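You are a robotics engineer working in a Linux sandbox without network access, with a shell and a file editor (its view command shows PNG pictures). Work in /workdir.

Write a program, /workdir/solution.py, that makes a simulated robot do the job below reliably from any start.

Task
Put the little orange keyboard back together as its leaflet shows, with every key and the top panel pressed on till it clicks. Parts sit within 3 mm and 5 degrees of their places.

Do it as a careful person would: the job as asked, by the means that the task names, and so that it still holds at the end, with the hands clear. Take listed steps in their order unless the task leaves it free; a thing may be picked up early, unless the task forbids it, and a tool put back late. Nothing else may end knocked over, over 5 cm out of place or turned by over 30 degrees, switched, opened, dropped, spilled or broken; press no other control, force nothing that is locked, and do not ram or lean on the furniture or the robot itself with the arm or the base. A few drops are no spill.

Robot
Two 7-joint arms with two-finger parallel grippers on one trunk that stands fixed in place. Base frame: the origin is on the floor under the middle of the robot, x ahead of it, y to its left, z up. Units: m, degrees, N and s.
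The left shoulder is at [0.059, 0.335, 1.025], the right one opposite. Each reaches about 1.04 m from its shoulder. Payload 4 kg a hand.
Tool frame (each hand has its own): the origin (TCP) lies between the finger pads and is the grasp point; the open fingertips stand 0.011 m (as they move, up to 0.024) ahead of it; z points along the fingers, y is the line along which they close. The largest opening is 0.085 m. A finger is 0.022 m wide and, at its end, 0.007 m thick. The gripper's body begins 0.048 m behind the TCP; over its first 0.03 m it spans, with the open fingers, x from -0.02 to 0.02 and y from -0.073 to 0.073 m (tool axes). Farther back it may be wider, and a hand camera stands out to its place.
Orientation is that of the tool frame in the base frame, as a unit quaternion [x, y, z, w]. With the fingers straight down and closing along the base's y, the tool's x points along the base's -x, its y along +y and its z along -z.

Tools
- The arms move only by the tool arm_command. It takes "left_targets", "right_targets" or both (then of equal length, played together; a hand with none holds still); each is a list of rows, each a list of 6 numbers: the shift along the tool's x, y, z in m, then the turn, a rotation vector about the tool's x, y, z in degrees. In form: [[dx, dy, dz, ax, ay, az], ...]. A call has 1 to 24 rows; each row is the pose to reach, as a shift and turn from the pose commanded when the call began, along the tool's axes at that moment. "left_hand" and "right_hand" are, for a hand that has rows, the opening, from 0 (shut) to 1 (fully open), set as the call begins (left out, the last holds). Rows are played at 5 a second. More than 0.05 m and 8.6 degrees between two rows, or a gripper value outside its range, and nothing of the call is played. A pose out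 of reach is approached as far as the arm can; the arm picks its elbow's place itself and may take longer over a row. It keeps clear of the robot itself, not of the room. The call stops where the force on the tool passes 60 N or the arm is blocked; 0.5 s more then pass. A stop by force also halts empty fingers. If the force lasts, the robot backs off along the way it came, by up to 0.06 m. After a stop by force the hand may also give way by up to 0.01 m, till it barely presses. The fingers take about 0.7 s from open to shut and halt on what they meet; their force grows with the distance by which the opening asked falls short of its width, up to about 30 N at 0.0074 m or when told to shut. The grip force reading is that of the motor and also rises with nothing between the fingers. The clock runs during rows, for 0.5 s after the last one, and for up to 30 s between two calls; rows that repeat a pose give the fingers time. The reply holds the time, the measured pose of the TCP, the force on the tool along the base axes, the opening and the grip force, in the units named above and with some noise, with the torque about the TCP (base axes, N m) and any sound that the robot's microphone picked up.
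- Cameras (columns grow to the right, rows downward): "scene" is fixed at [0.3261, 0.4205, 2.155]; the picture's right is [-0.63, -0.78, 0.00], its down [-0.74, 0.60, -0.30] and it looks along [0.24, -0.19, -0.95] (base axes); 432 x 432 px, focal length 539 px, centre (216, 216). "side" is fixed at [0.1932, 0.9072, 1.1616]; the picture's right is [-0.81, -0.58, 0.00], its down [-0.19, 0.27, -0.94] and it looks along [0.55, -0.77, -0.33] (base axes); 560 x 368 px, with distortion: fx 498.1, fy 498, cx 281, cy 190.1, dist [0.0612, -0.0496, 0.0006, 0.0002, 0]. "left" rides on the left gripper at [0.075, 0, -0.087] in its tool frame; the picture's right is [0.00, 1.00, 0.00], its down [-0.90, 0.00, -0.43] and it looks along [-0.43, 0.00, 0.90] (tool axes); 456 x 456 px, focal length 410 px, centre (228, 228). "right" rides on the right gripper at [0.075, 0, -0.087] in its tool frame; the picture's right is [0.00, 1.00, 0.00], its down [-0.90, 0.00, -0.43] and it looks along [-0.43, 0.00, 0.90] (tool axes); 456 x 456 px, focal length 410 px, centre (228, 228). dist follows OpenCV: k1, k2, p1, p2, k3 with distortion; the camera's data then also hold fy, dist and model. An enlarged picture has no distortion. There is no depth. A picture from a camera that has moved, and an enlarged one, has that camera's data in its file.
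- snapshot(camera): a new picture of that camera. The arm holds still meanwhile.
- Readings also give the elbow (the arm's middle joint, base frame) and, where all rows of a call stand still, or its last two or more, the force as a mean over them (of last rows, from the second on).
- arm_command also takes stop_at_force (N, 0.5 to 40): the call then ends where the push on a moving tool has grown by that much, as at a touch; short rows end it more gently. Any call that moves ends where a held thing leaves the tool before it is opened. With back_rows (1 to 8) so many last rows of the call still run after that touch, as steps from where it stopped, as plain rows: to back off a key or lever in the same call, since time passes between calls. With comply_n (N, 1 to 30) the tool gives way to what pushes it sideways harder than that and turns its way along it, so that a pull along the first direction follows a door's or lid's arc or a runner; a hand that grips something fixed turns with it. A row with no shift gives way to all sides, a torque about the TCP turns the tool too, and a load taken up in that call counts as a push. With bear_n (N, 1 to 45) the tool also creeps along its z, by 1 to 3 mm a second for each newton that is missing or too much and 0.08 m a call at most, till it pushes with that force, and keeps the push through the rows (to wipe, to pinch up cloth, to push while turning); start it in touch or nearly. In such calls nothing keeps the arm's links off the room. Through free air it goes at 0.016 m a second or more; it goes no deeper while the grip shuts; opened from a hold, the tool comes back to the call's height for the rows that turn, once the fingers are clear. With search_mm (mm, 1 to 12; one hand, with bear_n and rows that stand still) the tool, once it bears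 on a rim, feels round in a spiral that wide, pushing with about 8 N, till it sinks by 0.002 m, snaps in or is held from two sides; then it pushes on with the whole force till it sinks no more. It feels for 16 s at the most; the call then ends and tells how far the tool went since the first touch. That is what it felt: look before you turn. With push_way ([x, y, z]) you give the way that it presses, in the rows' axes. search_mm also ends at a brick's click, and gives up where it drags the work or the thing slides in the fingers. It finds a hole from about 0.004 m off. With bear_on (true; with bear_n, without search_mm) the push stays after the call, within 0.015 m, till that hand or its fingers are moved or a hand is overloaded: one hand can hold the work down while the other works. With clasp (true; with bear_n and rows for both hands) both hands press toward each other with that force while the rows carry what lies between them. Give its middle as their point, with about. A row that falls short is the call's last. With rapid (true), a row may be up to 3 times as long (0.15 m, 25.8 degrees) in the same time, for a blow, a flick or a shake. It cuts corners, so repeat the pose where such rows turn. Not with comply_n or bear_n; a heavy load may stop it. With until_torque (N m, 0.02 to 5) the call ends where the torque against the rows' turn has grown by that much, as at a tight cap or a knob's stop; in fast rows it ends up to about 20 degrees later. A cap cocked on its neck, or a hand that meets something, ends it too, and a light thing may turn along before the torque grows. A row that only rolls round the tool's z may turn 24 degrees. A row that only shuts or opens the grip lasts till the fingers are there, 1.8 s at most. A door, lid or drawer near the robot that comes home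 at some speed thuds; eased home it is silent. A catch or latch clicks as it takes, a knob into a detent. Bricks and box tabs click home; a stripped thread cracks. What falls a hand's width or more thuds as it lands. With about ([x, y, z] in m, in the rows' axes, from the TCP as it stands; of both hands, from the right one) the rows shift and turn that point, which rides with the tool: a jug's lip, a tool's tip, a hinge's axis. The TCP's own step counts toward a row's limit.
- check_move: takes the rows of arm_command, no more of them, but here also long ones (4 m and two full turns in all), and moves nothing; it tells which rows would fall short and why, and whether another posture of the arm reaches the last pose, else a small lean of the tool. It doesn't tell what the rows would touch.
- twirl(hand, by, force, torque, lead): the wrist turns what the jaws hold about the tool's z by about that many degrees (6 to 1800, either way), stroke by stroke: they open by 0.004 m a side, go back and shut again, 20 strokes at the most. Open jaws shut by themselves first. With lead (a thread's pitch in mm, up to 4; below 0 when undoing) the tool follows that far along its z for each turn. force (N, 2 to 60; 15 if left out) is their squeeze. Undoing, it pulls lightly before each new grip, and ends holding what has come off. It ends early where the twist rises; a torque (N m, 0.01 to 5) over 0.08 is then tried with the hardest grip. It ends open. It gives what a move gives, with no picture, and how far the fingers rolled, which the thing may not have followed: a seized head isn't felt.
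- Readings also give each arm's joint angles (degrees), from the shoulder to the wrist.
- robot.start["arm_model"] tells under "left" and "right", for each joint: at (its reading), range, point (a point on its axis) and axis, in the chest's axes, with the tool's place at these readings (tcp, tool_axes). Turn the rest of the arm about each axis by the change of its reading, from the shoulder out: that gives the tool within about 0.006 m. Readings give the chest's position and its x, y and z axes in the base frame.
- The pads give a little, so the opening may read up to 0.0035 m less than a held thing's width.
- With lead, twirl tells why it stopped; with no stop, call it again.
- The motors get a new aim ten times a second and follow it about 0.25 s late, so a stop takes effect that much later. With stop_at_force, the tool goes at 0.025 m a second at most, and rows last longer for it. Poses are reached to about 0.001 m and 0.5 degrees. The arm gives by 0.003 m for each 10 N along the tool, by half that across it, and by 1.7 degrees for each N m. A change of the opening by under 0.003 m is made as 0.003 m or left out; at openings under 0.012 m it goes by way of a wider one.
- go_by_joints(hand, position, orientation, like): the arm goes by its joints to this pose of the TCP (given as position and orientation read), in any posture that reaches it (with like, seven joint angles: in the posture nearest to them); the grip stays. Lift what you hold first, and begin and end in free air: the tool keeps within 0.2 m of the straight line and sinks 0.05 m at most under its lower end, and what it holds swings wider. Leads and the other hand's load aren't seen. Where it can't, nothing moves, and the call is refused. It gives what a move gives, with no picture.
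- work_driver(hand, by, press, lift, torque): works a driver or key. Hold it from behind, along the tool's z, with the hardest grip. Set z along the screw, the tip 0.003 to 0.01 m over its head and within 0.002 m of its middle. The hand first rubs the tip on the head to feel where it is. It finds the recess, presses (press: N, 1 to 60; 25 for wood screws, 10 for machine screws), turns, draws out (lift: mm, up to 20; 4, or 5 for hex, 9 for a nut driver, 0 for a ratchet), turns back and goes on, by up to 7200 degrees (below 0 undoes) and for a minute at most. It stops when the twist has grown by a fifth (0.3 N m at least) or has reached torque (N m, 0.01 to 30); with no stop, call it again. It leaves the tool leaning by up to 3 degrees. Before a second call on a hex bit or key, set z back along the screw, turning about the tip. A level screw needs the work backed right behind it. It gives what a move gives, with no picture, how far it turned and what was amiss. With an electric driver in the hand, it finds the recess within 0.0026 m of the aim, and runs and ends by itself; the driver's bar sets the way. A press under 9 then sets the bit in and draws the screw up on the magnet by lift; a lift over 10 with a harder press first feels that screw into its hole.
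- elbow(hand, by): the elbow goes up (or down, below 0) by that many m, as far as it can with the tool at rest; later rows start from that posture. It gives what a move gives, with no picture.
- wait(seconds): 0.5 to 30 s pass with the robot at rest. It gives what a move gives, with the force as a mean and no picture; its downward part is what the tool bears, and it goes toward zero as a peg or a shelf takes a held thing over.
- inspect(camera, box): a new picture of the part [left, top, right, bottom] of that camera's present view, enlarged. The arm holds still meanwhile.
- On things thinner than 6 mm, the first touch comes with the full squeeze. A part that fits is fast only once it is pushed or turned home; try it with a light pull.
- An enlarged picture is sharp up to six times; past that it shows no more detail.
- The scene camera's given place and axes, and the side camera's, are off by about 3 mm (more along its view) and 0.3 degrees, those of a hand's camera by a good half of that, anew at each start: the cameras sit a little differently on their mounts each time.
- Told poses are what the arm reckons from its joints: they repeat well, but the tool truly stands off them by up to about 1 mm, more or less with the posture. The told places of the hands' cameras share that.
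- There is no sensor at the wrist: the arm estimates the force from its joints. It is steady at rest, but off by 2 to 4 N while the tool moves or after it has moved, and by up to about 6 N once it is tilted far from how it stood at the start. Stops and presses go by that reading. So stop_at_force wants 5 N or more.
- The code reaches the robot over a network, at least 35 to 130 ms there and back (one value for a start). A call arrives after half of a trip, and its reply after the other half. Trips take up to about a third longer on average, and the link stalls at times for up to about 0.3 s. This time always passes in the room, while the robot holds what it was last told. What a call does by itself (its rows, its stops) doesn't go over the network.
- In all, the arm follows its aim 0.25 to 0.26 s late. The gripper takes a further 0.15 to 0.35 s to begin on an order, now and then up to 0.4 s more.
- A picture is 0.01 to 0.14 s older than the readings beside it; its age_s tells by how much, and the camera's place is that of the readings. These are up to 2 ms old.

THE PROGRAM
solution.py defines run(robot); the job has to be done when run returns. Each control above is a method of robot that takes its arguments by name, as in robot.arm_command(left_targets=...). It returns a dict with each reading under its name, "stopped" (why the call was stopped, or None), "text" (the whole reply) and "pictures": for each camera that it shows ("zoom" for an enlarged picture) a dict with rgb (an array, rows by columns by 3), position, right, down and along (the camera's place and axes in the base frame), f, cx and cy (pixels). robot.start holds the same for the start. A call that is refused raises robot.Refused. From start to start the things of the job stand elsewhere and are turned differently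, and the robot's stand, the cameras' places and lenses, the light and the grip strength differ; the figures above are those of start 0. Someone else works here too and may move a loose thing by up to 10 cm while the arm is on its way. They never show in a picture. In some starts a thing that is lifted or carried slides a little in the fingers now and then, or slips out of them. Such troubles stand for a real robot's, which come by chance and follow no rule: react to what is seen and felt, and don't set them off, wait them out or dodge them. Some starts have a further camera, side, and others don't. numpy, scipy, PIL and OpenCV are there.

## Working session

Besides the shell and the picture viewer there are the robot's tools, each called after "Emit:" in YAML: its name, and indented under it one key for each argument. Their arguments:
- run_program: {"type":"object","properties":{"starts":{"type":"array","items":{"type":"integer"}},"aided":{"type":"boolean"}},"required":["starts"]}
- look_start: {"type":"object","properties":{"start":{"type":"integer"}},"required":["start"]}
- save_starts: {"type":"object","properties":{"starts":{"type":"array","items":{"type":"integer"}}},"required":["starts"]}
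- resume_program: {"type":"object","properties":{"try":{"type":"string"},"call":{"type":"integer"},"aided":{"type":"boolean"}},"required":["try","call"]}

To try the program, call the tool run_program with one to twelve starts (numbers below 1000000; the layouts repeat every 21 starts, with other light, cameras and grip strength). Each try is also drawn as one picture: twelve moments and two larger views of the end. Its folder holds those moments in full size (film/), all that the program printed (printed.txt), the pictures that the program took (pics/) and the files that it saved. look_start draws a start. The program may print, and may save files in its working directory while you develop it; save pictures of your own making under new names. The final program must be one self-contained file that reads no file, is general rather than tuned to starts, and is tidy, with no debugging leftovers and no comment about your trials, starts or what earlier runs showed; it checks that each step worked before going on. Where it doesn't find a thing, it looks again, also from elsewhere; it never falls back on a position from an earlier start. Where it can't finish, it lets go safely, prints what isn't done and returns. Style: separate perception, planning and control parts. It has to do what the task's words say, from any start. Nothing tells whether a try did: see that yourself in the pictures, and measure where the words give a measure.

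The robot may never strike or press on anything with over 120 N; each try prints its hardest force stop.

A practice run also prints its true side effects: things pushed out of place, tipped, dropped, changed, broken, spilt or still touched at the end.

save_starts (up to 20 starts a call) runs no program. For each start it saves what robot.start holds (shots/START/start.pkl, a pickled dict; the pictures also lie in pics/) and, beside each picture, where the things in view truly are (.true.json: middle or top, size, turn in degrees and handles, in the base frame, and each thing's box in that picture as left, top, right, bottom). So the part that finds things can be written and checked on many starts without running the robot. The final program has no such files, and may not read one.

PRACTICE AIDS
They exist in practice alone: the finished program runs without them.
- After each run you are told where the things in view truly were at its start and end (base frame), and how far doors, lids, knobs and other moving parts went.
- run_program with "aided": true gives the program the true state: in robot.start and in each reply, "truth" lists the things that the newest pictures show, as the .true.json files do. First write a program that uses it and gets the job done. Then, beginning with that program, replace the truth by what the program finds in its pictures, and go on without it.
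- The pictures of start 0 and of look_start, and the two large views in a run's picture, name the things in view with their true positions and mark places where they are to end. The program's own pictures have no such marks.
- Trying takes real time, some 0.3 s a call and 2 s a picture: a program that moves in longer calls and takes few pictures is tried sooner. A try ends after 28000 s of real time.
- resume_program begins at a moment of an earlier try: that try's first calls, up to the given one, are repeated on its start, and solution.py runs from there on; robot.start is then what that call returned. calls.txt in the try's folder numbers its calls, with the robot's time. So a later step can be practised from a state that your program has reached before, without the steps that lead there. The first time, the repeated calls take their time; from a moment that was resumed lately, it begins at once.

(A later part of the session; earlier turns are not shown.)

```bash
cd /workdir; cat src/00_head.py src/10_shapes.py
```

```text
"""Put the little keyboard together in the order of its leaflet.

The parts are found and measured with the hand cameras by fitting edge models to the pictures.
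Each one is set on its pegs while the camera sees both part and case, and is then pressed home.

Parts of this file: geometry, the shapes of the things, perception, planning, control, the job.
Lengths are in metres and angles in degrees, except where a name or a comment says mm.
"""
import copy
import functools
import itertools

import cv2
import numpy as np
from scipy.optimize import least_squares
from scipy.spatial import ConvexHull
from scipy.spatial.transform import Rotation

MM = 0.001
WORK_MIDDLE = np.array([0.75, 0.08])     # about the middle of the table in front of the robot
USUAL_TABLE_HEIGHTS = (0.74, 0.72, 0.76, 0.70, 0.78, 0.68, 0.80)


# ======================================================================================
# Geometry
# ======================================================================================

def turn(axis, degrees):
    """A turn about one axis, as a 4 x 4 pose."""
    pose = np.eye(4)
    pose[:3, :3] = Rotation.from_euler(axis, degrees, degrees=True).as_matrix()
    return pose


def shift(x=0.0, y=0.0, z=0.0):
    pose = np.eye(4)
    pose[:3, 3] = x, y, z
    return pose


def twist(step):
    """The pose for a shift and a rotation vector in radians."""
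    pose = shift(*step[:3])
    pose[:3, :3] = Rotation.from_rotvec(step[3:]).as_matrix()
    return pose


def untwist(pose):
    return np.r_[pose[:3, 3], Rotation.from_matrix(pose[:3, :3]).as_rotvec()]


def inverse(pose):
    result = np.eye(4)
    result[:3, :3] = pose[:3, :3].T
    result[:3, 3] = -pose[:3, :3].T @ pose[:3, 3]
    return result


def apply(pose, points):
    return np.asarray(points, float) @ pose[:3, :3].T + pose[:3, 3]


def flat(x, y, z, yaw):
    return shift(x, y, z) @ turn("z", yaw)


def yaw_of(pose):
    return float(np.degrees(np.arctan2(pose[1, 0], pose[0, 0])))


def roll_of(pose):
    return float(np.degrees(np.arctan2(pose[2, 1], pose[2, 2])))


def pitch_of(pose):
    return float(np.degrees(-np.arcsin(pose[2, 0])))


def hinge(y, z, degrees):
    """A turn about a line along x."""
    return shift(0, y, z) @ turn("x", degrees) @ shift(0, -y, -z)


def grounded(pose, z):
    """The pose of a thing that rests on a level."""
    return flat(pose[0, 3], pose[1, 3], z, yaw_of(pose))


def raised(pose, by):
    return shift(0, 0, by) @ pose


def wrap(degrees):
    return (degrees + 180.0) % 360.0 - 180.0


def apart(one, other):
    """The distance and the angle between two poses."""
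    step = untwist(inverse(one) @ other)
    return np.linalg.norm(step[:3]), np.degrees(np.linalg.norm(step[3:]))


def blend(start, end, share):
    """The pose a share of the way from start to end."""
    return start @ twist(untwist(inverse(start) @ end) * share)


def along_lines(pairs):
    """Points at most 4 mm apart on the lines between pairs of points."""
    return np.vstack([np.linspace(a, b, int(np.linalg.norm(np.subtract(a, b)) / (4 * MM)) + 2) for a, b in pairs])


# ======================================================================================
# The shapes of the things, in mm. Own axes: x to the keyboard's back, y to its left, z up,
# with the origin under the middle.
# ======================================================================================

def rectangle(x0, x1, y0, y1, z):
    return [(x0, y0, z), (x1, y0, z), (x1, y1, z), (x0, y1, z)]


def block(x0, x1, y0, y1, z0, z1):
    return rectangle(x0, x1, y0, y1, z0) + rectangle(x0, x1, y0, y1, z1)


def circle(x, y, z, radius, corners=8):
    angles = np.arange(corners) * 2 * np.pi / corners
    reach = radius * (1 + 1 / np.cos(np.pi / corners)) / 2
    return [(x + reach * np.cos(a), y + reach * np.sin(a), z) for a in angles]


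def loop(points):
    return list(zip(points, points[1:] + points[:1]))


class Shape:
    """Convex solids, which hide what is behind them, and the edges that show in a picture.

    patches are the outlines of what shows from above in the thing's own colour.
    all_round is the same thing with the edges that it takes to know it in any attitude.
    """

    def __init__(self, kind, solids, edges, colour, patches, spacing):
        self.kind, self.colour, self.all_round = kind, colour, self
        self.patches = [np.array(patch, float) * MM for patch in patches]
        self.solids = [np.array(solid, float) * MM for solid in solids]
        self.faces = [np.unique(ConvexHull(solid).equations.round(7), axis=0) for solid in self.solids]
        points, tangents, numbers = [], [], []
        for number, (start, end) in enumerate(np.array(edges, float).reshape(-1, 2, 3)):
            length = np.linalg.norm(end - start)
            count = max(1, int(round(length / spacing)), min(4, int(length / 2.5)))
            margin = min(1.2 / length, 0.25)
            for share in margin + (np.arange(count) + 0.5) / count * (1 - 2 * margin):
                points.append((start + share * (end - start)) * MM)
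                tangents.append((end - start) / length)
                numbers.append(number)
        self.points, self.tangents, self.numbers = np.array(points), np.array(tangents), np.array(numbers)

    @property
    def is_key(self):
        return self.colour in ("white", "black")

    @property
    def low(self):
        return np.vstack(self.solids).min(0)

    @property
    def high(self):
        return np.vstack(self.solids).max(0)

    def corners(self, pose):
        return apply(pose, block(*np.stack([self.low, self.high], axis=1).ravel()))

    def lowest(self, pose):
        """The height of the shape's lowest point at a pose."""
        return apply(pose, np.vstack([*self.solids, np.zeros(3)]))[:, 2].min()

    def outside(self, points):
        """About how far each point lies outside of the shape; below zero within it."""
        return np.min([(points @ faces[:, :3].T + faces[:, 3]).max(1) for faces in self.faces], axis=0)

    def attitude(self, roll=0):
        """The pose that lays the shape's length along x, with its middle at the origin, and rolls it."""
        return turn("x", roll) @ turn("z", 90 * (self.high[1] > self.high[0])) @ shift(*-(self.low + self.high) / 2)

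    def moved(self, pose):
        shape = copy.copy(self)
        shape.solids = [apply(pose, solid) for solid in self.solids]
        shape.patches = [apply(pose, patch) for patch in self.patches]
        shape.faces = [faces @ inverse(pose) for faces in self.faces]
        shape.points, shape.tangents = apply(pose, self.points), self.tangents @ pose[:3, :3].T
        return shape

    def joined(self, part):
        shape = copy.copy(self)
        shape.solids, shape.faces = self.solids + part.solids, self.faces + part.faces
        shape.points, shape.tangents = np.vstack([self.points, part.points]), np.vstack([self.tangents, part.tangents])
        shape.numbers, shape.all_round = np.r_[self.numbers, part.numbers + self.numbers.max() + 1], shape
        return shape


KEY_PITCH = 23.6
WHITE_Y = [(3.5 - n) * KEY_PITCH for n in range(8)]
BLACK_Y = [(3.0 - n) * KEY_PITCH for n in (0, 1, 3, 4, 5)]
BED_Z = 20.0        # the keys sit on this level of the case
PEG_Z = 29.5        # the tops of their pegs
DECK_Z = 37.0       # the top panel sits on this level


def white_key(kind, left_notch, right_notch):
    half, narrow, shoulder = 11.1, 5.2, -25.0
    left, right = (narrow if left_notch else half), (-narrow if right_notch else -half)
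    plan = [(-70, -half)] + [(shoulder, -half), (shoulder, right)] * right_notch + [(70, right), (70, left)]
    plan += [(shoulder, left), (shoulder, half)] * left_notch + [(-70, half)]
    top, base = ([(x, y, z) for x, y in plan] for z in (16, 0))
    solids = [block(-70, shoulder, -half, half, 0, 16), block(-70, 70, right, left, 0, 16)]
    shape = Shape(kind, solids, loop(top), "white", [top], spacing=2.0)
    holes = [edge for x in (-48, 59) for edge in loop(rectangle(x - 3.3, x + 3.3, -2.3, 2.3, 0))]
    shape.all_round = Shape(kind, solids, loop(top) + loop(base) + [*zip(top, base)] + holes, "white", [top], 3.0)
    return shape


def black_key():
    top, waist = rectangle(-40.9, 25, -3.95, 3.95, 26.2), rectangle(-46.3, 25, -5.35, 5.35, 15.8)
    body, tail = block(-46.3, 46.3, -5.35, 5.35, 0.7, 15.8), rectangle(25, 46.3, -5.35, 5.35, 15.8)
    edges = loop(top) + loop(tail)[:3] + loop(body[:4]) + loop(waist)[:1] + loop(waist)[2:]
    shape = Shape("black key", [body, top + waist], edges, "black", [body[4:]], spacing=2.5)
    edges += [*zip(body[:4], body[4:]), *zip(top, waist)]
    shape.all_round = Shape("black key", [body, top + waist], edges, "black", [body[4:]], spacing=3.0)
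    return shape


def contact_board():
    """Its x runs along it; it is the same from both ends."""
    domes = [circle(x, 0, 6.6, 4.55) + circle(x, 0, 10.5, 3.1) for x in np.arange(-6, 7) * 13.73]
    plate, strip = block(-92.3, 92.3, -16, 16, 0, 1.5), block(-90.2, 90.2, -6.5, 6.5, 0, 6.6)
    upper, lower = ([edge for side in (-1, 1) for edge in loop(circle(70.2 * side, 11.3 * side, z, 2.6))] for z in (1.5, 0))
    edges = loop(plate[4:]) + loop(strip[4:]) + upper + [edge for dome in domes for edge in loop(dome[8:])]
    shape = Shape("board", [plate, strip] + domes, edges, "grey", [strip[4:]], spacing=4.0)
    shape.all_round = Shape("board", [plate, strip] + domes, edges + loop(plate[:4]) + lower, "grey", [strip[4:]], 4.0)
    return shape


def top_panel():
    buttons = [block(-3.9, 15.9, y - 10.7, y + 10.7, 16.5, 18) for y in (-23.2, -51.2, -79.2)]
    body = block(-27.8, 27.8, -110, 110, 1.3, 16.5)
    edges = loop(body[4:]) + loop(body[:4])
    for button in buttons:
        edges += loop(button[4:])
    return Shape("panel", [body] + buttons, edges, "orange", [body[4:]], spacing=4.0)


def keyboard_case():
    inner, outer, kink = 96.5, 110.0, 35.0
    solids = [block(-92.5, 92.5, -outer, outer, 0, 9), block(56.5, 92.5, -inner, inner, 0, DECK_Z),
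              block(29.5, 56.5, -inner, inner, 0, BED_Z), block(-82.5, -19, -inner, inner, 0, BED_Z),
              block(-92.5, -87.5, -inner, inner, 0, BED_Z)]
    across = [(92.5, DECK_Z), (56.5, DECK_Z), (56.5, BED_Z), (29.5, BED_Z), (29.5, 9), (-19, BED_Z),
              (-72, BED_Z), (-80.5, BED_Z), (-92.5, BED_Z), (-92.5, 0)]
    edges = [((x, -inner, z), (x, inner, z)) for x, z in across]
    profile = [(-92.5, 23), (kink, DECK_Z), (92.5, DECK_Z)]
    for side in (-1, 1):
        walls = (side * inner, side * outer)
        solids.append([(x, y, z) for x, z in profile + [(92.5, 0), (-92.5, 0)] for y in walls])
        for y in walls:
            line = [(x, y, z) for x, z in profile]
            edges += zip(line, line[1:])
        edges += [((x0, walls[0], BED_Z), (x1, walls[0], BED_Z)) for x0, x1 in ((-82.5, -19), (29.5, 56.5))]
        post = circle(74.5, side * 80, DECK_Z, 4) + circle(74.5, side * 80, 47, 2.65)
        solids.append(post)
        edges += loop(post[:8]) + loop(post[8:])
    pegs = [(-63.5, y) for y in WHITE_Y] + [(-26.5, y) for y in BLACK_Y] + [(43.5, y) for y in WHITE_Y + BLACK_Y]
    for x, y in pegs:
        tip = rectangle(x - 2, x + 2, y - 0.8, y + 0.8, PEG_Z)
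        solids.append(block(x - 3, x + 3, y - 2, y + 2, BED_Z, 26.5) + tip)
        edges += loop(tip) + loop(rectangle(x - 3, x + 3, y - 2, y + 2, 26.5))
    frame = [rectangle(56.5, 92.5, -outer, outer, 32), rectangle(-92.5, -87, -outer, outer, 32)]
    frame += [rectangle(-92.5, 92.5, side * inner, side * outer, 32) for side in (-1, 1)]
    return Shape("case", solids, edges, "orange", frame, spacing=5.0)


SHAPES = {shape.kind: shape for shape in (
    keyboard_case(), top_panel(), white_key("C key", False, True), white_key("D key", True, True),
    white_key("E key", True, False), white_key("end key", False, False), contact_board(), black_key())}
WHITE_KEYS = ("C key", "D key", "E key", "end key")


def white_places(*numbers):
    return [flat(-15.5 * MM, WHITE_Y[n] * MM, BED_Z * MM, 0) for n in numbers]


# The steps of the leaflet: a kind of part, and its places in the case.
LEAFLET = [
    ("board", [flat(5.2 * MM, 0, 9 * MM, 90)]),
    ("black key", [flat(8 * MM, y * MM, BED_Z * MM, 0) for y in BLACK_Y]),
    ("C key", white_places(0, 3)),
    ("D key", white_places(1, 4, 5)),
    ("E key", white_places(2, 6)),
    ("end key", white_places(7)),
    ("panel", [flat(64.5 * MM, 0, DECK_Z * MM, 0)]),
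]

PAD_HALF = 0.011        # half a finger's width
PAD_THICK = 0.007
WIDEST = 0.085
WRIST_BACK = 0.3095     # from the TCP back to the wrist
CAMERA_MOUNT = shift(0.075, 0, -0.087) @ turn("y", -25.42) @ turn("z", 90)


def fingertip(opening):
    """How far the fingertips stand ahead of the TCP; they swing on links."""
    return np.sqrt(0.057 ** 2 - ((opening - 0.011) / 2) ** 2) - 0.0328


def finger_solids(opening):
    """The fingers and their links in the tool frame, as the corners of convex solids."""
    tip, inner = fingertip(opening), opening / 2
    one = [block(-PAD_HALF, PAD_HALF, inner, inner + PAD_THICK, tip - 0.038, tip),
           block(-0.008, 0.008, inner + 0.006, inner + 0.014, tip - 0.045, tip - 0.0065),
           rectangle(-0.014, 0.014, inner + 0.002, inner + 0.042, tip - 0.042)
           + rectangle(-0.02, 0.02, 0.008, 0.07, -0.06)]
    return [np.array(solid) * (1, side, 1) for solid in one for side in (-1, 1)]


def finger_pads(opening):
    """The edges of the two pads that a hand's camera sees, in the tool frame."""
    tip, inner, half = fingertip(opening) / MM, opening / MM / 2, 10.9
    solids, edges = [], []
    for side in (-1, 1):
        face, seam, back = side * (inner + 0.05), side * (inner + 1.55), side * (inner + 6.67)
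        solids.append(block(-9, 9, face + side, back - side, tip - 30, tip - 6))
        edges += [((x, y, tip - 6), (x, y, tip - 33)) for x, y in ((half, seam), (half, back), (-half, face))]
        edges += [((half, seam, z), (half, back, z)) for z in (tip - 3.4, tip - 37.45)]
        edges.append(((8, face, tip), (-8, face, tip)))
    return Shape("pads", solids, edges, "grey", [], spacing=2.0)
```

```bash
cd /workdir; cat src/20_fit.py src/30_detect.py
```

```text
# ======================================================================================
# Perception
# ======================================================================================

class View:
    """A picture of a hand camera, with the camera's pose and the pixels that the fingers hide."""

    def __init__(self, picture, tool, mount, opening):
        self.tool, self.pose, self.opening = tool, tool @ mount, opening
        self.rgb = picture["rgb"].astype(np.float32)
        self.f = float(picture["f"])
        self.centre = np.array([picture["cx"], picture["cy"]]) - 0.5
        if picture.get("dist") is not None:
            lens = np.array([[self.f, 0, self.centre[0]], [0, picture["fy"], self.centre[1]], [0, 0, 1]])
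            square = lens.copy()
            square[1, 1] = self.f
            self.rgb = cv2.undistort(self.rgb, lens, np.array(picture["dist"], float), None, square)
        self.smooth = cv2.GaussianBlur(self.rgb, (0, 0), 0.6)
        hidden = np.zeros(self.rgb.shape[:2], np.uint8)
        for solid in finger_solids(opening):
            pixels = self.project(apply(tool, solid))
            cv2.fillConvexPoly(hidden, cv2.convexHull(pixels.round().astype(np.int32)), 1)
        margin = 2 * int(self.f * 0.01) + 1
        self.free = 1 - cv2.dilate(hidden, cv2.getStructuringElement(cv2.MORPH_ELLIPSE, (margin, margin)))

    def project(self, points):
        local = apply(inverse(self.pose), points)
        return self.centre + self.f * local[..., :2] / np.maximum(local[..., 2:], 1e-3)

    def on_level(self, pixels, z):
        """Where the rays through these pixels meet a level plane."""
        slopes = (np.asarray(pixels, float) - self.centre) / self.f
        rays = np.concatenate([slopes, np.ones_like(slopes[..., :1])], axis=-1) @ self.pose[:3, :3].T
        return self.pose[:3, 3] + rays * (z - self.pose[2, 3]) / np.minimum(rays[..., 2:], -1e-3)

    def shows(self, pixels, border=3):
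        height, width = self.free.shape
        x, y = np.moveaxis(np.round(pixels).astype(int), -1, 0)
        inside = (x >= border) & (y >= border) & (x < width - border) & (y < height - border)
        return inside & (self.free[y.clip(0, height - 1), x.clip(0, width - 1)] > 0)


def sample(image, pixels):
    pixels = pixels.astype(np.float32)
    return cv2.remap(image, pixels[..., 0], pixels[..., 1], cv2.INTER_LINEAR, borderMode=cv2.BORDER_REPLICATE)


def hidden_by(points, eye, bodies):
    """Which of the points lie behind one of the bodies, given as (shape, pose), seen from the eye."""
    hidden = np.zeros(len(points), bool)
    for shape, pose in bodies:
        ends, start = apply(inverse(pose), points), apply(inverse(pose), eye)
        for faces in shape.faces:
            at_eye = faces[:, :3] @ start + faces[:, 3] + 0.1 * MM
            at_end = ends @ faces[:, :3].T + faces[:, 3] + 0.1 * MM
            share = at_eye / np.where(at_eye == at_end, 1e-12, at_eye - at_end)
            enters = np.where((at_eye > 0) & (at_end <= 0), share, 0).max(1)
            leaves = np.where((at_eye <= 0) & (at_end > 0), share, 1).min(1)
            hidden |= (enters < leaves) & ~((at_eye > 0) & (at_end > 0)).any(1)
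    return hidden


class Edges:
    """Points on the edges of a shape, as far as a view shows them; others are bodies that may hide them."""

    STEP = 0.5      # pixels between the samples across an edge

    def __init__(self, view, shape, pose, others=()):
        self.view = view
        keep = view.shows(view.project(apply(pose, shape.points)))
        self.share_in_view = keep.mean()
        keep[keep] = ~hidden_by(apply(pose, shape.points[keep]), view.pose[:3, 3], [(shape, pose), *others])
        self.points, self.tangents = shape.points[keep], shape.tangents[keep]
        self.counts = np.bincount(shape.numbers[keep])[shape.numbers[keep]]     # of the points on each one's edge

    def lay(self, pose):
        """The points' pixels, and the directions along and across their edges there."""
        pixels = self.view.project(apply(pose, self.points))
        along = self.view.project(apply(pose, self.points + 1e-4 * self.tangents)) - pixels
        along /= np.linalg.norm(along, axis=1, keepdims=True) + 1e-12
        return pixels, along, np.stack([-along[:, 1], along[:, 0]], axis=1)

    def slopes(self, pose):
        """By how many pixels a twist of the shape moves each point across its edge."""
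        across, to_camera = self.lay(pose)[2], inverse(self.view.pose) @ pose
        local = apply(to_camera, self.points)
        slope = np.column_stack([across, -(across * local[:, :2]).sum(1) / local[:, 2]]) * self.view.f / local[:, 2:]
        slope = slope @ to_camera[:3, :3]
        return np.hstack([slope, np.cross(self.points, slope)])

    def contrast(self, pose, offsets):
        """The colour change per pixel, relative to the brightness, on a line across each point."""
        pixels, along, across = self.lay(pose)
        offsets = np.r_[offsets[0] - self.STEP, offsets, offsets[-1] + self.STEP]
        line = pixels[:, None] + offsets[None, :, None] * across[:, None]
        colours = sum(sample(self.view.smooth, line + side * along[:, None]) for side in (-1.5, 0, 1.5)) / 3
        change = np.linalg.norm(colours[:, 2:] - colours[:, :-2], axis=2) / (2 * self.STEP)
        return change / (cv2.GaussianBlur(colours[:, 1:-1].mean(2), (49, 1), 8) + 60)


class EdgeModel:
    """The edges of a shape in one view or in several."""

    def __init__(self, views, shape, pose, others):
        every = [Edges(view, shape, pose, others) for view in views]
        self.share_in_view = max(edges.share_in_view for edges in every)
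        self.counts = np.concatenate([edges.counts for edges in every])
        self.shown = [edges for edges in every if len(edges.points)]

    def slopes(self, pose):
        return np.vstack([edges.slopes(pose) for edges in self.shown])

    def contrast(self, pose, reach):
        offsets = np.arange(-reach, reach + Edges.STEP / 2, Edges.STEP)
        return np.vstack([edges.contrast(pose, offsets) for edges in self.shown]), offsets

    def search(self, pose, spans, most=4):
        """The best distinct poses on a grid of twists; spans gives the half range of each of the six."""
        slopes = self.slopes(pose)
        effect = np.sqrt((slopes ** 2).max(0)) * spans
        cell = 1.5
        while np.prod(2 * np.ceil(effect / cell) + 1) > 30000:
            cell *= 1.15
        counts = np.ceil(effect / cell)
        steps = [np.linspace(-span, span, 2 * int(count) + 1) for span, count in zip(spans, counts)]
        grid = np.stack(np.meshgrid(*steps, indexing="ij"), axis=-1).reshape(-1, 6)
        reach = int(min(effect.sum(), 80)) + 2
        contrast, _ = self.contrast(pose, reach)
        strength = cv2.GaussianBlur((contrast / (contrast + 0.08)).astype(np.float32), (0, 1), cell)
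        weights = self.counts ** -0.3
        scores = np.zeros(len(grid))
        for row, slope, weight in zip(strength, slopes, weights):
            scores += weight * row.take(((grid @ slope + reach) / Edges.STEP + 0.5).astype(int), mode="clip")
        poses, enough = [], 0.8 * scores.max()
        while len(poses) < most and scores.max() >= enough:
            best = grid[scores.argmax()]
            poses.append(pose @ twist(best))
            moments = slopes.T @ (slopes * weights[:, None]) / weights.sum()
            scores[(((grid - best) @ moments) * (grid - best)).sum(1) < (1.5 * cell) ** 2] = -1
        return poses

    def measure(self, pose, reach):
        """How far from each point the picture's edge lies, and how clear it is."""
        contrast, offsets = self.contrast(pose, reach + 1)
        middle = contrast[:, 1:-1]
        peaks = (middle >= contrast[:, :-2]) & (middle > contrast[:, 2:])
        best = (peaks * np.sqrt(middle) * np.exp(-0.5 * (offsets[1:-1] / reach) ** 2)).argmax(1)
        rows = np.arange(len(best))
        before, top, after = (contrast[rows, best + n] for n in range(3))
        fine = 0.5 * (after - before) / np.maximum(2 * top - before - after, 1e-6)
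        clear = peaks[rows, best] * np.clip((top - 0.02) / 0.06, 0, 1)
        return offsets[best + 1] + Edges.STEP * fine.clip(-1, 1), clear


class Thing:
    """A shape at a pose.

    support is the share of its visible edges that the pictures bore out, and evidence the weight of
    those edges less that of the others.
    """

    def __init__(self, shape, pose, support=0.0, share_in_view=0.0, evidence=0.0):
        self.shape, self.kind, self.pose = shape, shape.kind, pose
        self.support, self.share_in_view, self.evidence = support, share_in_view, evidence

    def covers(self, point):
        local = apply(inverse(self.pose), point)[:2]
        return bool(np.all((local > self.shape.low[:2]) & (local < self.shape.high[:2])))


def bodies(things):
    return [(thing.shape, thing.pose) for thing in things]


def clearance(points, things):
    """How far the points stay from the things, up to 2 cm; below zero if they reach into one."""
    least = 0.02
    for thing in things:
        local = apply(inverse(thing.pose), points)
        near = local[np.all((local > thing.shape.low - 0.02) & (local < thing.shape.high + 0.02), axis=1)]
        least = thing.shape.outside(near).min(initial=least)
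    return least


def per_axis(x, y, z, roll, pitch, yaw):
    """Six tolerances, given in mm and degrees, as a twist."""
    return np.r_[np.array([x, y, z]) * MM, np.radians([roll, pitch, yaw])]


def refine(views, shape, pose, guess, spread, others):
    """Draw a shape's edges onto those of the pictures, starting from a pose, held lightly to the guess."""
    model = EdgeModel(views, shape, pose, others)
    if len(model.counts) < 12:
        return Thing(shape, pose)
    stiffness = np.diag(1 / spread ** 2)
    per_mm = MM * views[0].f / np.linalg.norm(pose[:3, 3] - views[0].pose[:3, 3])
    widest, narrowest = max(3.0, 1.3 * per_mm), max(1.2, 0.5 * per_mm)
    for reach in np.geomspace(widest, narrowest, 6).tolist() + [narrowest]:
        (offsets, clear), slopes = model.measure(pose, reach), model.slopes(pose)
        weights = clear / (1 + (offsets / (0.4 * reach)) ** 2) / 1.2 ** 2
        normal = slopes.T @ (slopes * weights[:, None]) + stiffness
        pull = slopes.T @ (weights * offsets) - stiffness @ untwist(inverse(guess) @ pose)
        pose = pose @ twist(np.linalg.solve(normal, pull))
    offsets, clear = model.measure(pose, 1.25 * narrowest)
    weights = model.counts ** -0.6
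    support = np.average(np.minimum(2 * clear, 1) * (np.abs(offsets) < narrowest), weights=weights)
    return Thing(shape, pose, support, model.share_in_view, (2 * support - 1) * weights.sum())


def fit_pose(views, shape, guess, spread, spans=None, others=(), axes=np.eye(4)):
    """Fit the edges of a shape to some views, and give the thing that was seen.

    spread tells how far the pose is likely to be from the guess and spans how far to search,
    both along the axes, which are given in the thing's own; others are bodies that may hide it.
    """
    about_axes, guess = shape.moved(inverse(axes)), guess @ axes
    starts = [guess]
    if spans is not None:
        model = EdgeModel(views, about_axes, guess, others)
        starts = model.search(guess, spans) if len(model.counts) >= 12 else starts
    fits = [refine(views, about_axes, start, guess, spread, others) for start in starts]
    best = fits[np.argmax([fit.support - 0.01 * rank for rank, fit in enumerate(fits)])]
    return Thing(shape, best.pose @ inverse(axes), best.support, best.share_in_view, best.evidence)


def told_mount(picture, tool):
    """Where a camera sits on its hand, by the robot's own account."""
    camera = shift(*picture["position"])
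    camera[:3, :3] = Rotation.from_matrix(np.transpose([picture["right"], picture["down"], picture["along"]])).as_matrix()
    return inverse(tool) @ camera


def true_mount(picture, tool, opening):
    """Where a camera sits on its hand, judged by where the open finger pads show in a picture; or None."""
    view = View(picture, tool, told_mount(picture, tool), opening)
    view.free[:] = 1
    pads = fit_pose([view], finger_pads(opening), tool, per_axis(5, 5, 5, 0.02, 0.02, 0.02), per_axis(7, 6, 10, 0, 0, 0))
    return inverse(pads.pose) @ view.pose if pads.support > 0.8 else None


def colour_masks(view, table_z):
    """The pixels of each colour of thing, and of the bare table, judged against the table's own colour."""
    rows, columns = np.indices(view.free.shape)
    ground = view.on_level(np.stack([columns, rows], axis=-1), table_z)
    rgb = cv2.GaussianBlur(view.rgb, (0, 0), 0.9) + 4
    greenish = (view.free > 0) & (rgb[..., 1] > np.maximum(rgb[..., 0], rgb[..., 2]) * 0.97)
    near = np.linalg.norm(ground[..., :2] - WORK_MIDDLE, axis=-1) < 0.6
    mat = np.median(rgb[greenish & near] if (greenish & near).sum() > 500 else rgb.reshape(-1, 3), axis=0)
    level = np.log(rgb / mat)
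    red, blue, light = level[..., 0] - level[..., 1], level[..., 2] - level[..., 1], level.mean(2)
    bare = ((red < 0.07) & (blue > -0.15) & (np.abs(light + 0.2) < 0.65) & (view.free > 0)).astype(np.float32)
    light -= cv2.GaussianBlur(light * bare, (0, 0), 18) / (cv2.GaussianBlur(bare, (0, 0), 18) + 0.02)
    orange = (red > 0.45) & (blue < -0.1)
    white = (light > 0.33) & ~orange
    green = (red + blue < -0.22) & (red < -0.1) & (light > -0.9)
    black = ((light < -0.6) | (red > 0.09)) & ~orange & ~green & (light < 0.55)
    return {"orange": orange, "white": white, "black": black, "grey": white | black,
            "bare": ~(orange | white | green | black)}


class Plan:
    """A view laid out flat on a level, as a map whose rows run along x and columns along y."""

    CELL = 2 * MM

    def __init__(self, view, z, fineness=1):
        middle = view.on_level(view.centre, z)[:2]
        corners = view.on_level(view.centre * [[0, 0], [0, 2], [2, 0], [2, 2]], z)[:, :2]
        corners = corners.clip(middle - 0.45, middle + 0.45)
        self.origin = corners.min(0)
        cells = np.moveaxis(np.indices((np.ptp(corners, axis=0) / self.CELL).astype(int) * fineness), 0, -1)
        cells = (cells + 0.5) / fineness - 0.5
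        self.pixels = view.project(np.dstack([self.origin + cells * self.CELL, np.full(cells.shape[:2], z)]))
        self.seen = view.shows(self.pixels)

    def lay_out(self, mask):
        return sample(mask.astype(np.float32), self.pixels) * self.seen

    def fill(self, outline):
        mask = np.zeros(self.seen.shape, np.uint8)
        corners = (np.asarray(outline)[:, :2] - self.origin)[:, ::-1] / self.CELL
        return cv2.fillPoly(mask, [(corners * 16).round().astype(np.int32)], 1, shift=4) > 0


@functools.lru_cache(maxsize=None)
def stencil(shape, yaw):
    """Weights that add up to 1 on the shape's colour patches and take off for that colour around them."""
    radius = int(max(np.linalg.norm(patch[:, :2], axis=1).max() for patch in shape.patches) / Plan.CELL) + 5
    fine = np.zeros((4 * (2 * radius + 1),) * 2, np.uint8)
    for patch in shape.patches:
        corners = apply(turn("z", yaw), patch)[:, 1::-1] / Plan.CELL * 4 + len(fine) / 2 - 0.5
        cv2.fillPoly(fine, [corners.round().astype(np.int32)], 1)
    rim = cv2.dilate(fine, cv2.getStructuringElement(cv2.MORPH_ELLIPSE, (29, 29))) - fine
    weights = fine / fine.sum() - 0.7 * rim / rim.sum()
    return 16 * cv2.resize(weights.astype(np.float32), None, fx=0.25, fy=0.25, interpolation=cv2.INTER_AREA)


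def proposals(view, mask, shape, table_z, most=30):
    """Poses on the table at which the mask looks like the shape from above, the best first."""
    plan = Plan(view, table_z + shape.patches[0][0, 2])
    laid = plan.lay_out(mask)
    if laid.sum() < 50:
        return
    yaws = np.arange(-90, 90, 4)
    scores = np.array([cv2.filter2D(laid, -1, stencil(shape, yaw), borderType=cv2.BORDER_CONSTANT) for yaw in yaws])
    best, best_yaw = scores.max(0), yaws[scores.argmax(0)]
    for _ in range(most):
        cell = np.unravel_index(best.argmax(), best.shape)
        if best[cell] < 0.36:
            return
        pose = flat(*(plan.origin + np.array(cell) * plan.CELL), table_z, best_yaw[cell])
        best[plan.fill(apply(pose, rectangle(-0.04, 0.04, -0.011, 0.011, 0)))] = 0
        yield pose


ON_TABLE = per_axis(10, 10, 1, 0.25, 0.25, 5)


def brightness_step(view, shape, pose):
    """The share of a white key's outline at which the picture is clearly brighter inside than outside."""
    pixels, _, outward = Edges(view, shape, pose).lay(pose)
    if len(pixels) == 0:
        return 0.0
    inside, outside = (sample(view.smooth, pixels[None] + side * outward).mean(2) + 20 for side in (-1.5, 1.5))
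    return np.mean(np.minimum(np.log(inside / outside) / 0.3, 1))


def identify(view, shapes, guess, spans, trust=0.0):
    """The thing of one of these shapes, lying either way round near the guess, that fits the view best.

    The other way round than the guess, it has to fit better by the trust.
    """
    scored = []
    for shape in shapes:
        for about in (0, 180)[:1 if shape.kind in ("board", "end key") else 2]:
            thing = fit_pose([view], shape, guess @ turn("z", about), ON_TABLE, spans)
            if shape.colour == "white":
                thing.support = (thing.support + 2 * brightness_step(view, shape, thing.pose)) / 3
            scored.append((thing.support - trust * (about > 0), thing))
    return max(scored, key=lambda entry: entry[0])[1]


def silhouette(view, shape, pose, margin=2):
    mask = np.zeros(view.free.shape, np.uint8)
    cv2.fillConvexPoly(mask, cv2.convexHull(view.project(shape.corners(pose)).round().astype(np.int32)), 1)
    return cv2.dilate(mask, np.ones((2 * margin + 1,) * 2, np.uint8)) > 0


def colour_share(view, mask, shape, pose):
    """How much of the shape's colour patches, as far as they are in view, the mask covers."""
    patches = np.zeros(view.free.shape, np.uint8)
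    for patch in shape.patches:
        cv2.fillPoly(patches, [view.project(apply(pose, patch)).round().astype(np.int32)], 1)
    return (patches & view.free & mask).sum() / max((patches & view.free).sum(), 1)


def free_sides(view, bare, shape, pose, margin):
    """How many of the shape's four sides show bare table beside them."""
    low, high = shape.low - margin, shape.high + margin
    count = 0
    for start, end in loop(rectangle(low[0], high[0], low[1], high[1], 0)):
        line = np.linspace(start, end, 14)[2:-2]
        pixels = view.project(apply(pose, [line, line + (0, 0, shape.high[2])]))
        count += (view.shows(pixels, 1) & (sample(bare.astype(np.float32), pixels) > 0.5)).any(0).mean() > 0.45
    return count


def detect(view, table_z, families, known=()):
    """The things that lie on the table in this view, apart from the known ones.

    families are lists of shapes that look alike.
    """
    masks = colour_masks(view, table_z)
    explained = np.zeros(view.free.shape, bool)
    for thing in known:
        explained |= silhouette(view, thing.shape, thing.pose)
    found = []
    for shapes in families:
        mask = masks[shapes[0].colour]
        spans = per_axis(24 if shapes[0].colour == "orange" else 14, 8, 0, 0, 0, 4)
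        for guess in proposals(view, mask & ~explained, shapes[0], table_z):
            if (any(thing.covers(guess[:3, 3]) for thing in [*known, *found])
                    or free_sides(view, masks["bare"], shapes[0], guess, 9 * MM) < 2):
                continue
            thing = identify(view, shapes, guess, spans)
            sides = free_sides(view, masks["bare"], thing.shape, thing.pose, 5 * MM)
            if (thing.support * thing.share_in_view > {4: 0.68, 3: 0.82, 2: 0.9}.get(sides, 1)
                    and colour_share(view, mask & ~explained, thing.shape, thing.pose) > 0.55):
                found.append(thing)
                explained |= silhouette(view, thing.shape, thing.pose)
    return found
```

```bash
cd /workdir; cat src/32_strays.py src/35_bench.py
```

```text
class Stray(Thing):
    """A part that lies anyhow, or close upon others. It is known by all of its edges."""


def rolls(shape, step=45):
    return (0,) if shape.kind == "panel" else range(0, 360, step)


def level_axes(shape, pose):
    """Axes at a part's middle, given in its own: x along it and y level."""
    middle = inverse(shape.attitude())
    return middle @ turn("x", -roll_of(pose @ middle))


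def unexplained_edges(view, z, known):
    """A plan of a level with the sharp edges that no known thing accounts for.

    Each cell holds the edge's strength times the cosine and the sine of twice its angle.
    """
    explained = np.zeros(view.free.shape, np.uint8)
    for thing in known:
        others = bodies(other for other in known if other is not thing)
        pixels, along, _ = Edges(view, thing.shape.all_round, thing.pose, others).lay(thing.pose)
        dashes = np.stack([pixels - 2.5 * along, pixels + 2.5 * along], axis=1)
        cv2.polylines(explained, dashes.round().astype(np.int32), False, 1, 4)
    fine = Plan(view, z, 3)
    colours = sample(view.smooth, fine.pixels)
    change = np.gradient(colours, axis=1) - 1j * np.gradient(colours, axis=0)
    square = (change ** 2).sum(2) / (cv2.GaussianBlur(colours.mean(2), (0, 0), 4) + 60) ** 2
    contrast = np.sqrt(np.abs(square)) + 1e-6
    sharp = contrast - cv2.morphologyEx(contrast, cv2.MORPH_OPEN, np.ones((5, 5), np.uint8))
    field = square / contrast ** 2 * sharp / (sharp + 0.05) * fine.lay_out(1 - explained)
    field = cv2.GaussianBlur(np.dstack([field.real, field.imag]).astype(np.float32), (0, 0), 1.8)
    return cv2.resize(field, None, fx=1 / 3, fy=1 / 3, interpolation=cv2.INTER_AREA)


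@functools.lru_cache(maxsize=None)
def edge_stencils(shape):
    """For each roll and yaw of a part: that pose, with its top at zero, and its edges as they show from above."""
    radius = int(np.linalg.norm(shape.high - shape.low) / 2 / Plan.CELL) + 2
    found = []
    for roll in rolls(shape, 45 if shape.colour == "black" else 90):
        laid = shape.moved(shape.attitude(roll))
        keep = ~hidden_by(laid.points, np.array([0, 0, 0.3]), [(laid, np.eye(4))])
        keep &= (np.abs(laid.tangents[:, 2]) < 0.8) & (laid.points[:, 2] > laid.low[2] + 2 * MM)
        weights = np.bincount(laid.numbers[keep])[laid.numbers[keep]] ** -0.3
        for yaw in range(0, 360, 4):
            to_complex = np.array([1, 1j, 0]) * np.exp(1j * np.radians(yaw))
            cells = (laid.points[keep] @ to_complex / Plan.CELL + radius * (1 + 1j)).round()
            stencil = np.zeros((2 * radius + 1,) * 2, np.complex64)
            np.add.at(stencil, (cells.real.astype(int), cells.imag.astype(int)),
                      weights / weights.sum() * (laid.tangents[keep] @ to_complex) ** 2)
            found.append((flat(0, 0, -laid.high[2], yaw) @ shape.attitude(roll), (stencil.real, stencil.imag)))
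    return found


def stray_guesses(view, shape, table_z, known, most=7):
    """Distinct poses at which a part would account for edges that are left over in a view."""
    peaks = []
    for z in table_z + np.array([14, 30, 46]) * MM:
        origin, field = Plan(view, z).origin, cv2.split(unexplained_edges(view, z, known))
        for pose, stencils in edge_stencils(shape):
            scores = sum(cv2.filter2D(layer, -1, weights, borderType=cv2.BORDER_CONSTANT)
                         for layer, weights in zip(field, stencils))
            cell = np.unravel_index(scores.argmax(), scores.shape)
            peaks.append((scores[cell], shift(*(origin + np.array(cell) * Plan.CELL), z) @ pose))
    guesses, taken = [], []
    for _, pose in sorted(peaks, key=lambda peak: -peak[0]):
        ends = view.project(apply(pose @ inverse(shape.attitude()), [(-0.04, 0, 0), (0.04, 0, 0)]))
        if len(guesses) < most and all(np.abs(ends - other).max() > 9 for other in taken):
            guesses.append(pose)
            taken += [ends, ends[::-1]]
    return guesses


def find_stray(views, shape, table_z, known, likely=()):
    """A part of this shape that lies anyhow among the known things, as the views show it; or None.

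    likely are poses that are worth a try.
    """
    def fit(guess):
        seen = fit_pose(views, shape, guess, per_axis(8, 6, 12, 15, 12, 4), per_axis(8, 5, 12, 0, 12, 3),
                        bodies(known), level_axes(shape, guess))
        points = apply(seen.pose, shape.points)
        gap = min(clearance(points, known), points[:, 2].min() - table_z) / MM
        seen.evidence -= len(views) * (8 * max(-gap - 2.5, 0) + 5 * (gap > 4))
        if not shape.is_key and (seen.support < 0.85 or 50 < abs(roll_of(seen.pose)) < 125):
            seen.evidence = min(seen.evidence, seen.support)      # edge on, it would fit any straight line
        return seen

    for view in views:
        roughs = [fit(guess) for guess in [*likely, *stray_guesses(view, shape, table_z, known)]]
        log('   rough', view.n, shape.kind, [(round(f.support, 2), round(f.evidence)) for f in roughs])  #DBG
        fits = []
        for rough in sorted(roughs, key=lambda thing: -thing.evidence)[:3]:
            middle = rough.pose @ level_axes(shape, rough.pose)
            fits += [rough] + [fit(middle @ turn("z", about) @ shape.attitude(roll))
                               for about in (0, 180) for roll in rolls(shape)]
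            best = max(fits, key=lambda thing: thing.evidence)
            log('   stray', shape.kind, best.pose[:3, 3] * 1000, 'ypr', np.array([yaw_of(best.pose), pitch_of(best.pose), roll_of(best.pose)]), best.support, best.evidence)  #DBG
            if best.support > 0.85 and best.evidence > 12 * len(views):
                break
        if best.support > 0.78 and best.evidence > 10 * len(views):
            return Stray(shape, best.pose, best.support, best.share_in_view, best.evidence)
    return None


class Ground:
    """A map of where the table has shown nothing but its bare top and the things of the job."""

    CELL = 4 * MM
    ORIGIN = WORK_MIDDLE - (0.4, 0.8)

    def __init__(self):
        self.open = np.zeros((200, 400), bool)

    def add(self, view, table_z, things):
        mask = colour_masks(view, table_z)["bare"]
        for thing in things:
            mask |= silhouette(view, thing.shape, thing.pose, 5)
        cells = self.ORIGIN + np.moveaxis(np.indices(self.open.shape), 0, -1) * self.CELL
        pixels = view.project(np.dstack([cells, np.full(self.open.shape, table_z)]))
        self.open |= view.shows(pixels) & (sample(mask.astype(np.float32), pixels) > 0.5)

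    def room(self, points, things=()):
        """How far each point is from whatever isn't bare table; of the job's things, only the given ones count."""
        free = cv2.morphologyEx(self.open.astype(np.uint8), cv2.MORPH_CLOSE, np.ones((3, 3), np.uint8))
        for thing in things:
            corners = (thing.shape.corners(thing.pose)[:, :2] - self.ORIGIN)[:, ::-1] / self.CELL
            cv2.fillConvexPoly(free, cv2.convexHull(corners.round().astype(np.int32)), 0)
        distance = (cv2.distanceTransform(free, cv2.DIST_L2, 5) - 1) * self.CELL
        cells = ((points[..., :2] - self.ORIGIN) / self.CELL).round().astype(int).clip(0, np.array(free.shape) - 1)
        return distance[cells[..., 0], cells[..., 1]]


class Bench:
    """What is known of the table and of the things on it."""

    def __init__(self):
        self.table_z = None
        self.things = []
        self.assembly = SHAPES["case"]      # the case with the parts that are home
        self.ground = Ground()
        self.failed_grips = []              # tool poses at which a part could not be taken

    def all_of(self, kind):
        return [thing for thing in self.things if thing.kind == kind]

    def all_but(self, thing):
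        return [other for other in self.things if other is not thing]

    @property
    def case(self):
        return next(iter(self.all_of("case")), None)

    def family(self, kind):
        """The shapes that a thing of this kind can be mistaken for, with its own."""
        if kind == "case":
            return [self.assembly]
        return [SHAPES[name] for name in (WHITE_KEYS if kind in WHITE_KEYS else [kind])]

    def replace(self, old, new=None):
        self.things = self.all_but(old) + [new] * (new is not None)

    def seat(self, shape, place):
        self.assembly = self.assembly.joined(shape.moved(place))
        self.replace(self.case, Thing(self.assembly, self.case.pose))

    def measure_height(self, view):
        """Take the table's height from the size of the case in a view, if it shows there."""
        for z in USUAL_TABLE_HEIGHTS:
            for case in detect(view, z, [self.family("case")]):
                self.table_z = fit_pose([view], case.shape, case.pose, per_axis(10, 10, 30, 0.25, 0.25, 5)).pose[2, 3]
                return

    def set_height(self, table_z):
        for thing in self.things:
            thing.pose = raised(self.rest_pose(thing), table_z - self.table_z)
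        self.table_z = table_z

    def lies_on_table(self, thing):
        """Whether a thing lies on the table itself, on any of its long faces."""
        roll = roll_of(thing.pose)
        play = 6 if thing.shape.is_key else 15 if abs(roll) > 135 else 1.5
        return (thing.shape.lowest(thing.pose) - self.table_z < 6 * MM and abs(pitch_of(thing.pose)) < 5
                and abs(roll - 90 * round(roll / 90)) < play)

    def rest_pose(self, thing):
        """The pose of a thing; if it lies on the table, squared up and at the height that the table was felt."""
        if not self.lies_on_table(thing):
            return thing.pose
        pitch, roll = pitch_of(thing.pose), 90 * round(roll_of(thing.pose) / 90)
        middle = (thing.shape.low + thing.shape.high) / 2
        pose = flat(*apply(thing.pose, middle), yaw_of(thing.pose)) @ turn("y", pitch * (abs(pitch) > 1.8))
        pose = pose @ turn("x", roll) @ shift(*-middle)
        return raised(pose, self.table_z - thing.shape.lowest(pose))

    def see_again(self, view, thing):
        """The thing as the view shows it near its last place, or None."""
        pose, spans = self.rest_pose(thing), per_axis(8, 8, 3, 0, 0, 3)
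        if isinstance(thing, Stray):
            seen = fit_pose([view], thing.shape, pose, per_axis(2, 2, 1, 1.5, 0.7, 1), per_axis(3, 3, 0, 0, 0, 1),
                            bodies(self.all_but(thing)), level_axes(thing.shape, pose))
            if seen.share_in_view < 0.35:
                return thing
            return Stray(thing.shape, seen.pose, seen.support) if seen.support > 0.6 else None
        if thing.kind == "case":
            seen = fit_pose([view], thing.shape, pose, ON_TABLE, spans)
        else:
            seen = identify(view, self.family(thing.kind), pose, spans, trust=0.04)
        return seen if seen.support > (0.9 if thing.shape.colour == "white" else 0.68) else None

    def take_in(self, view):
        """Bring all that the view shows up to date."""
        for thing in list(self.things):
            if view.shows(view.project(apply(thing.pose, thing.shape.points))).mean() > 0.9:
                self.replace(thing, self.see_again(view, thing))
        families = [self.family(kind) for kind in ("case", "panel", "C key", "board", "black key")]
        for new in detect(view, self.table_z, families, self.things):
            for old in list(self.things):
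                if new.covers(old.pose[:3, 3]) or old.kind == new.kind in ("case", "panel", "board", "end key"):
                    self.replace(old)
            if new.kind == "end key" and abs(yaw_of(new.pose)) > 90:
                new.pose = new.pose @ turn("z", 180)
            self.things.append(new)
        self.ground.add(view, self.table_z, self.things)

    def see_case(self, view, place, others=(), slack=6):
        """Measure the case around one of its places; slack is how far off it may be, in mm."""
        spread = per_axis(slack, slack, min(slack, 2), 0.3, 0.3, slack / 4)
        spans = per_axis(slack, slack, 0, 0, 0, slack / 4) if slack > 1 else None
        seen = fit_pose([view], self.assembly, self.case.pose, spread, spans, others, shift(*place[:3, 3]))
        log('   case', view.n, mmdeg(inverse(self.case.pose) @ seen.pose), seen.support)  #DBG
        if seen.support > 0.6:
            self.replace(self.case, seen)
        return seen.support > 0.6

    def sort_out(self, views, wanted):
        """Go over a spot where a part has come down, in views from several sides.

        wanted lists the kinds that are to be found there, each with poses that it is likely to have.
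        """
        wanted = list(wanted)
        for thing in list(self.things):
            seen = fit_pose(views, thing.shape, self.rest_pose(thing), per_axis(5, 5, 2, 0.4, 0.4, 3),
                            per_axis(6, 6, 0, 0, 0, 4), bodies(self.all_but(thing)), level_axes(thing.shape, thing.pose))
            if seen.share_in_view > 0.6 and seen.support > {"orange": 0.6, "white": 0.85}.get(thing.shape.colour, 0.75):
                thing.pose = seen.pose
            elif seen.share_in_view > 0.6 and thing.kind != "case":
                log('   doubtful', thing.kind, thing.pose[:3, 3] * 1000, seen.support)  #DBG
                self.replace(thing)
                wanted.append((thing.kind, [thing.pose]))
        while wanted:
            found = [find_stray(views, SHAPES[kind].all_round, self.table_z, self.things, likely) for kind, likely in wanted]
            if not any(found):
                break
            best = max(filter(None, found), key=lambda stray: stray.evidence)
            kind, likely = wanted.pop(found.index(best))
            if kind == "end key" and best.pose[2, 2] > -0.5 and best.pose[:3, 0] @ [*likely, np.eye(4)][0][:3, 0] < 0:
                best.pose = best.pose @ turn("z", 180)      # its ends look alike but from below
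            self.things.append(best)
        for thing in list(self.things):
            self.replace(thing, self.classified(thing))

    def classified(self, thing):
        """The thing as an ordinary one if it lies upright and apart on the table, or else as a stray."""
        if thing.kind == "case":
            return thing
        shape = SHAPES[thing.kind]
        if (self.lies_on_table(thing) and abs(roll_of(thing.pose)) < 45 and abs(pitch_of(thing.pose)) < 1.8
                and clearance(apply(thing.pose, shape.points), self.all_but(thing)) > 4 * MM):
            return Thing(shape, thing.pose, thing.support)
        return Stray(shape.all_round, thing.pose, thing.support)

    def see_at_place(self, view, shape, place):
        """A part as it sits at or just over its place."""
        goal = self.case.pose @ place
        seen = fit_pose([view], shape, goal @ shift(z=2 * MM), per_axis(2, 2, 2, 1, 3, 2), per_axis(4, 3, 2, 0, 0, 0),
                        [(self.assembly, self.case.pose)])
        log('   at place', view.n, mmdeg(inverse(goal) @ seen.pose), seen.support)  #DBG
        return seen


class Held:
    """A part between the fingers, where it sits there and where it came from."""

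    # The ways in which it may have slid along the pads: a pitch to start from, the spread and the spans.
    SLIDES = [(0, per_axis(1, 0.5, 0.2, 0.1, 5, 0.4), per_axis(1, 0, 0, 0, 5, 0)),
              (0, per_axis(3, 0.5, 3, 0.1, 0.1, 0.4), per_axis(5, 0, 4, 0, 0, 0))]
    SLIDES += [(pitch, per_axis(8, 1, 3, 0.5, 5, 0.7), per_axis(10, 1, 4, 0, 3, 0)) for pitch in (0, -6, 6, -14, 14)]

    def __init__(self, view, shape, grip, pose, others=()):
        """The view is taken with the fingers just shut and the part still at rest, at about this pose."""
        self.shape, self.grip = SHAPES[shape.kind], grip
        guess = view.tool @ inverse(grip.tool)
        guess = raised(guess, pose[2, 3] - guess[2, 3])
        seen = fit_pose([view], shape, guess, per_axis(4, 3, 0.4, 0.3, 0.2, 1), per_axis(5, 3, 0, 0, 0, 1),
                        bodies(others), grip.axes)
        self.support, self.origin = seen.support, seen.pose if seen.support > 0.6 else guess
        self.in_hand = inverse(view.tool) @ self.origin
        log('   gripped', view.n, mmdeg(grip.tool @ self.in_hand), seen.support)  #DBG

    def see(self, view):
        """The part as the view shows it, or None. It counts as slid only if that fits the view clearly better."""
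        guess, axes = view.tool @ self.in_hand, self.grip.axes
        seen = fit_pose([view], self.shape, guess, per_axis(0.3, 0.5, 0.05, 0.05, 0.03, 0.3), axes=axes)
        to_beat = seen.support + 0.07
        for pitch, spread, spans in self.SLIDES:
            if seen.support > 0.9:
                break
            slid = fit_pose([view], self.shape, guess @ axes @ turn("y", pitch) @ inverse(axes), spread, spans, axes=axes)
            if slid.support > to_beat:
                seen, to_beat = slid, slid.support + 0.04
        log('   held', view.n, mmdeg(inverse(guess @ axes) @ seen.pose @ axes), seen.support)  #DBG
        if np.abs(mmdeg(inverse(guess @ axes) @ seen.pose @ axes)).max() > 1.3: log('   !! slid', view.n, self.shape.kind, mmdeg(inverse(guess @ axes) @ seen.pose @ axes), seen.support)  #DBG
        if seen.support < 0.55:
            return None
        self.in_hand = inverse(view.tool) @ seen.pose
        return seen
```

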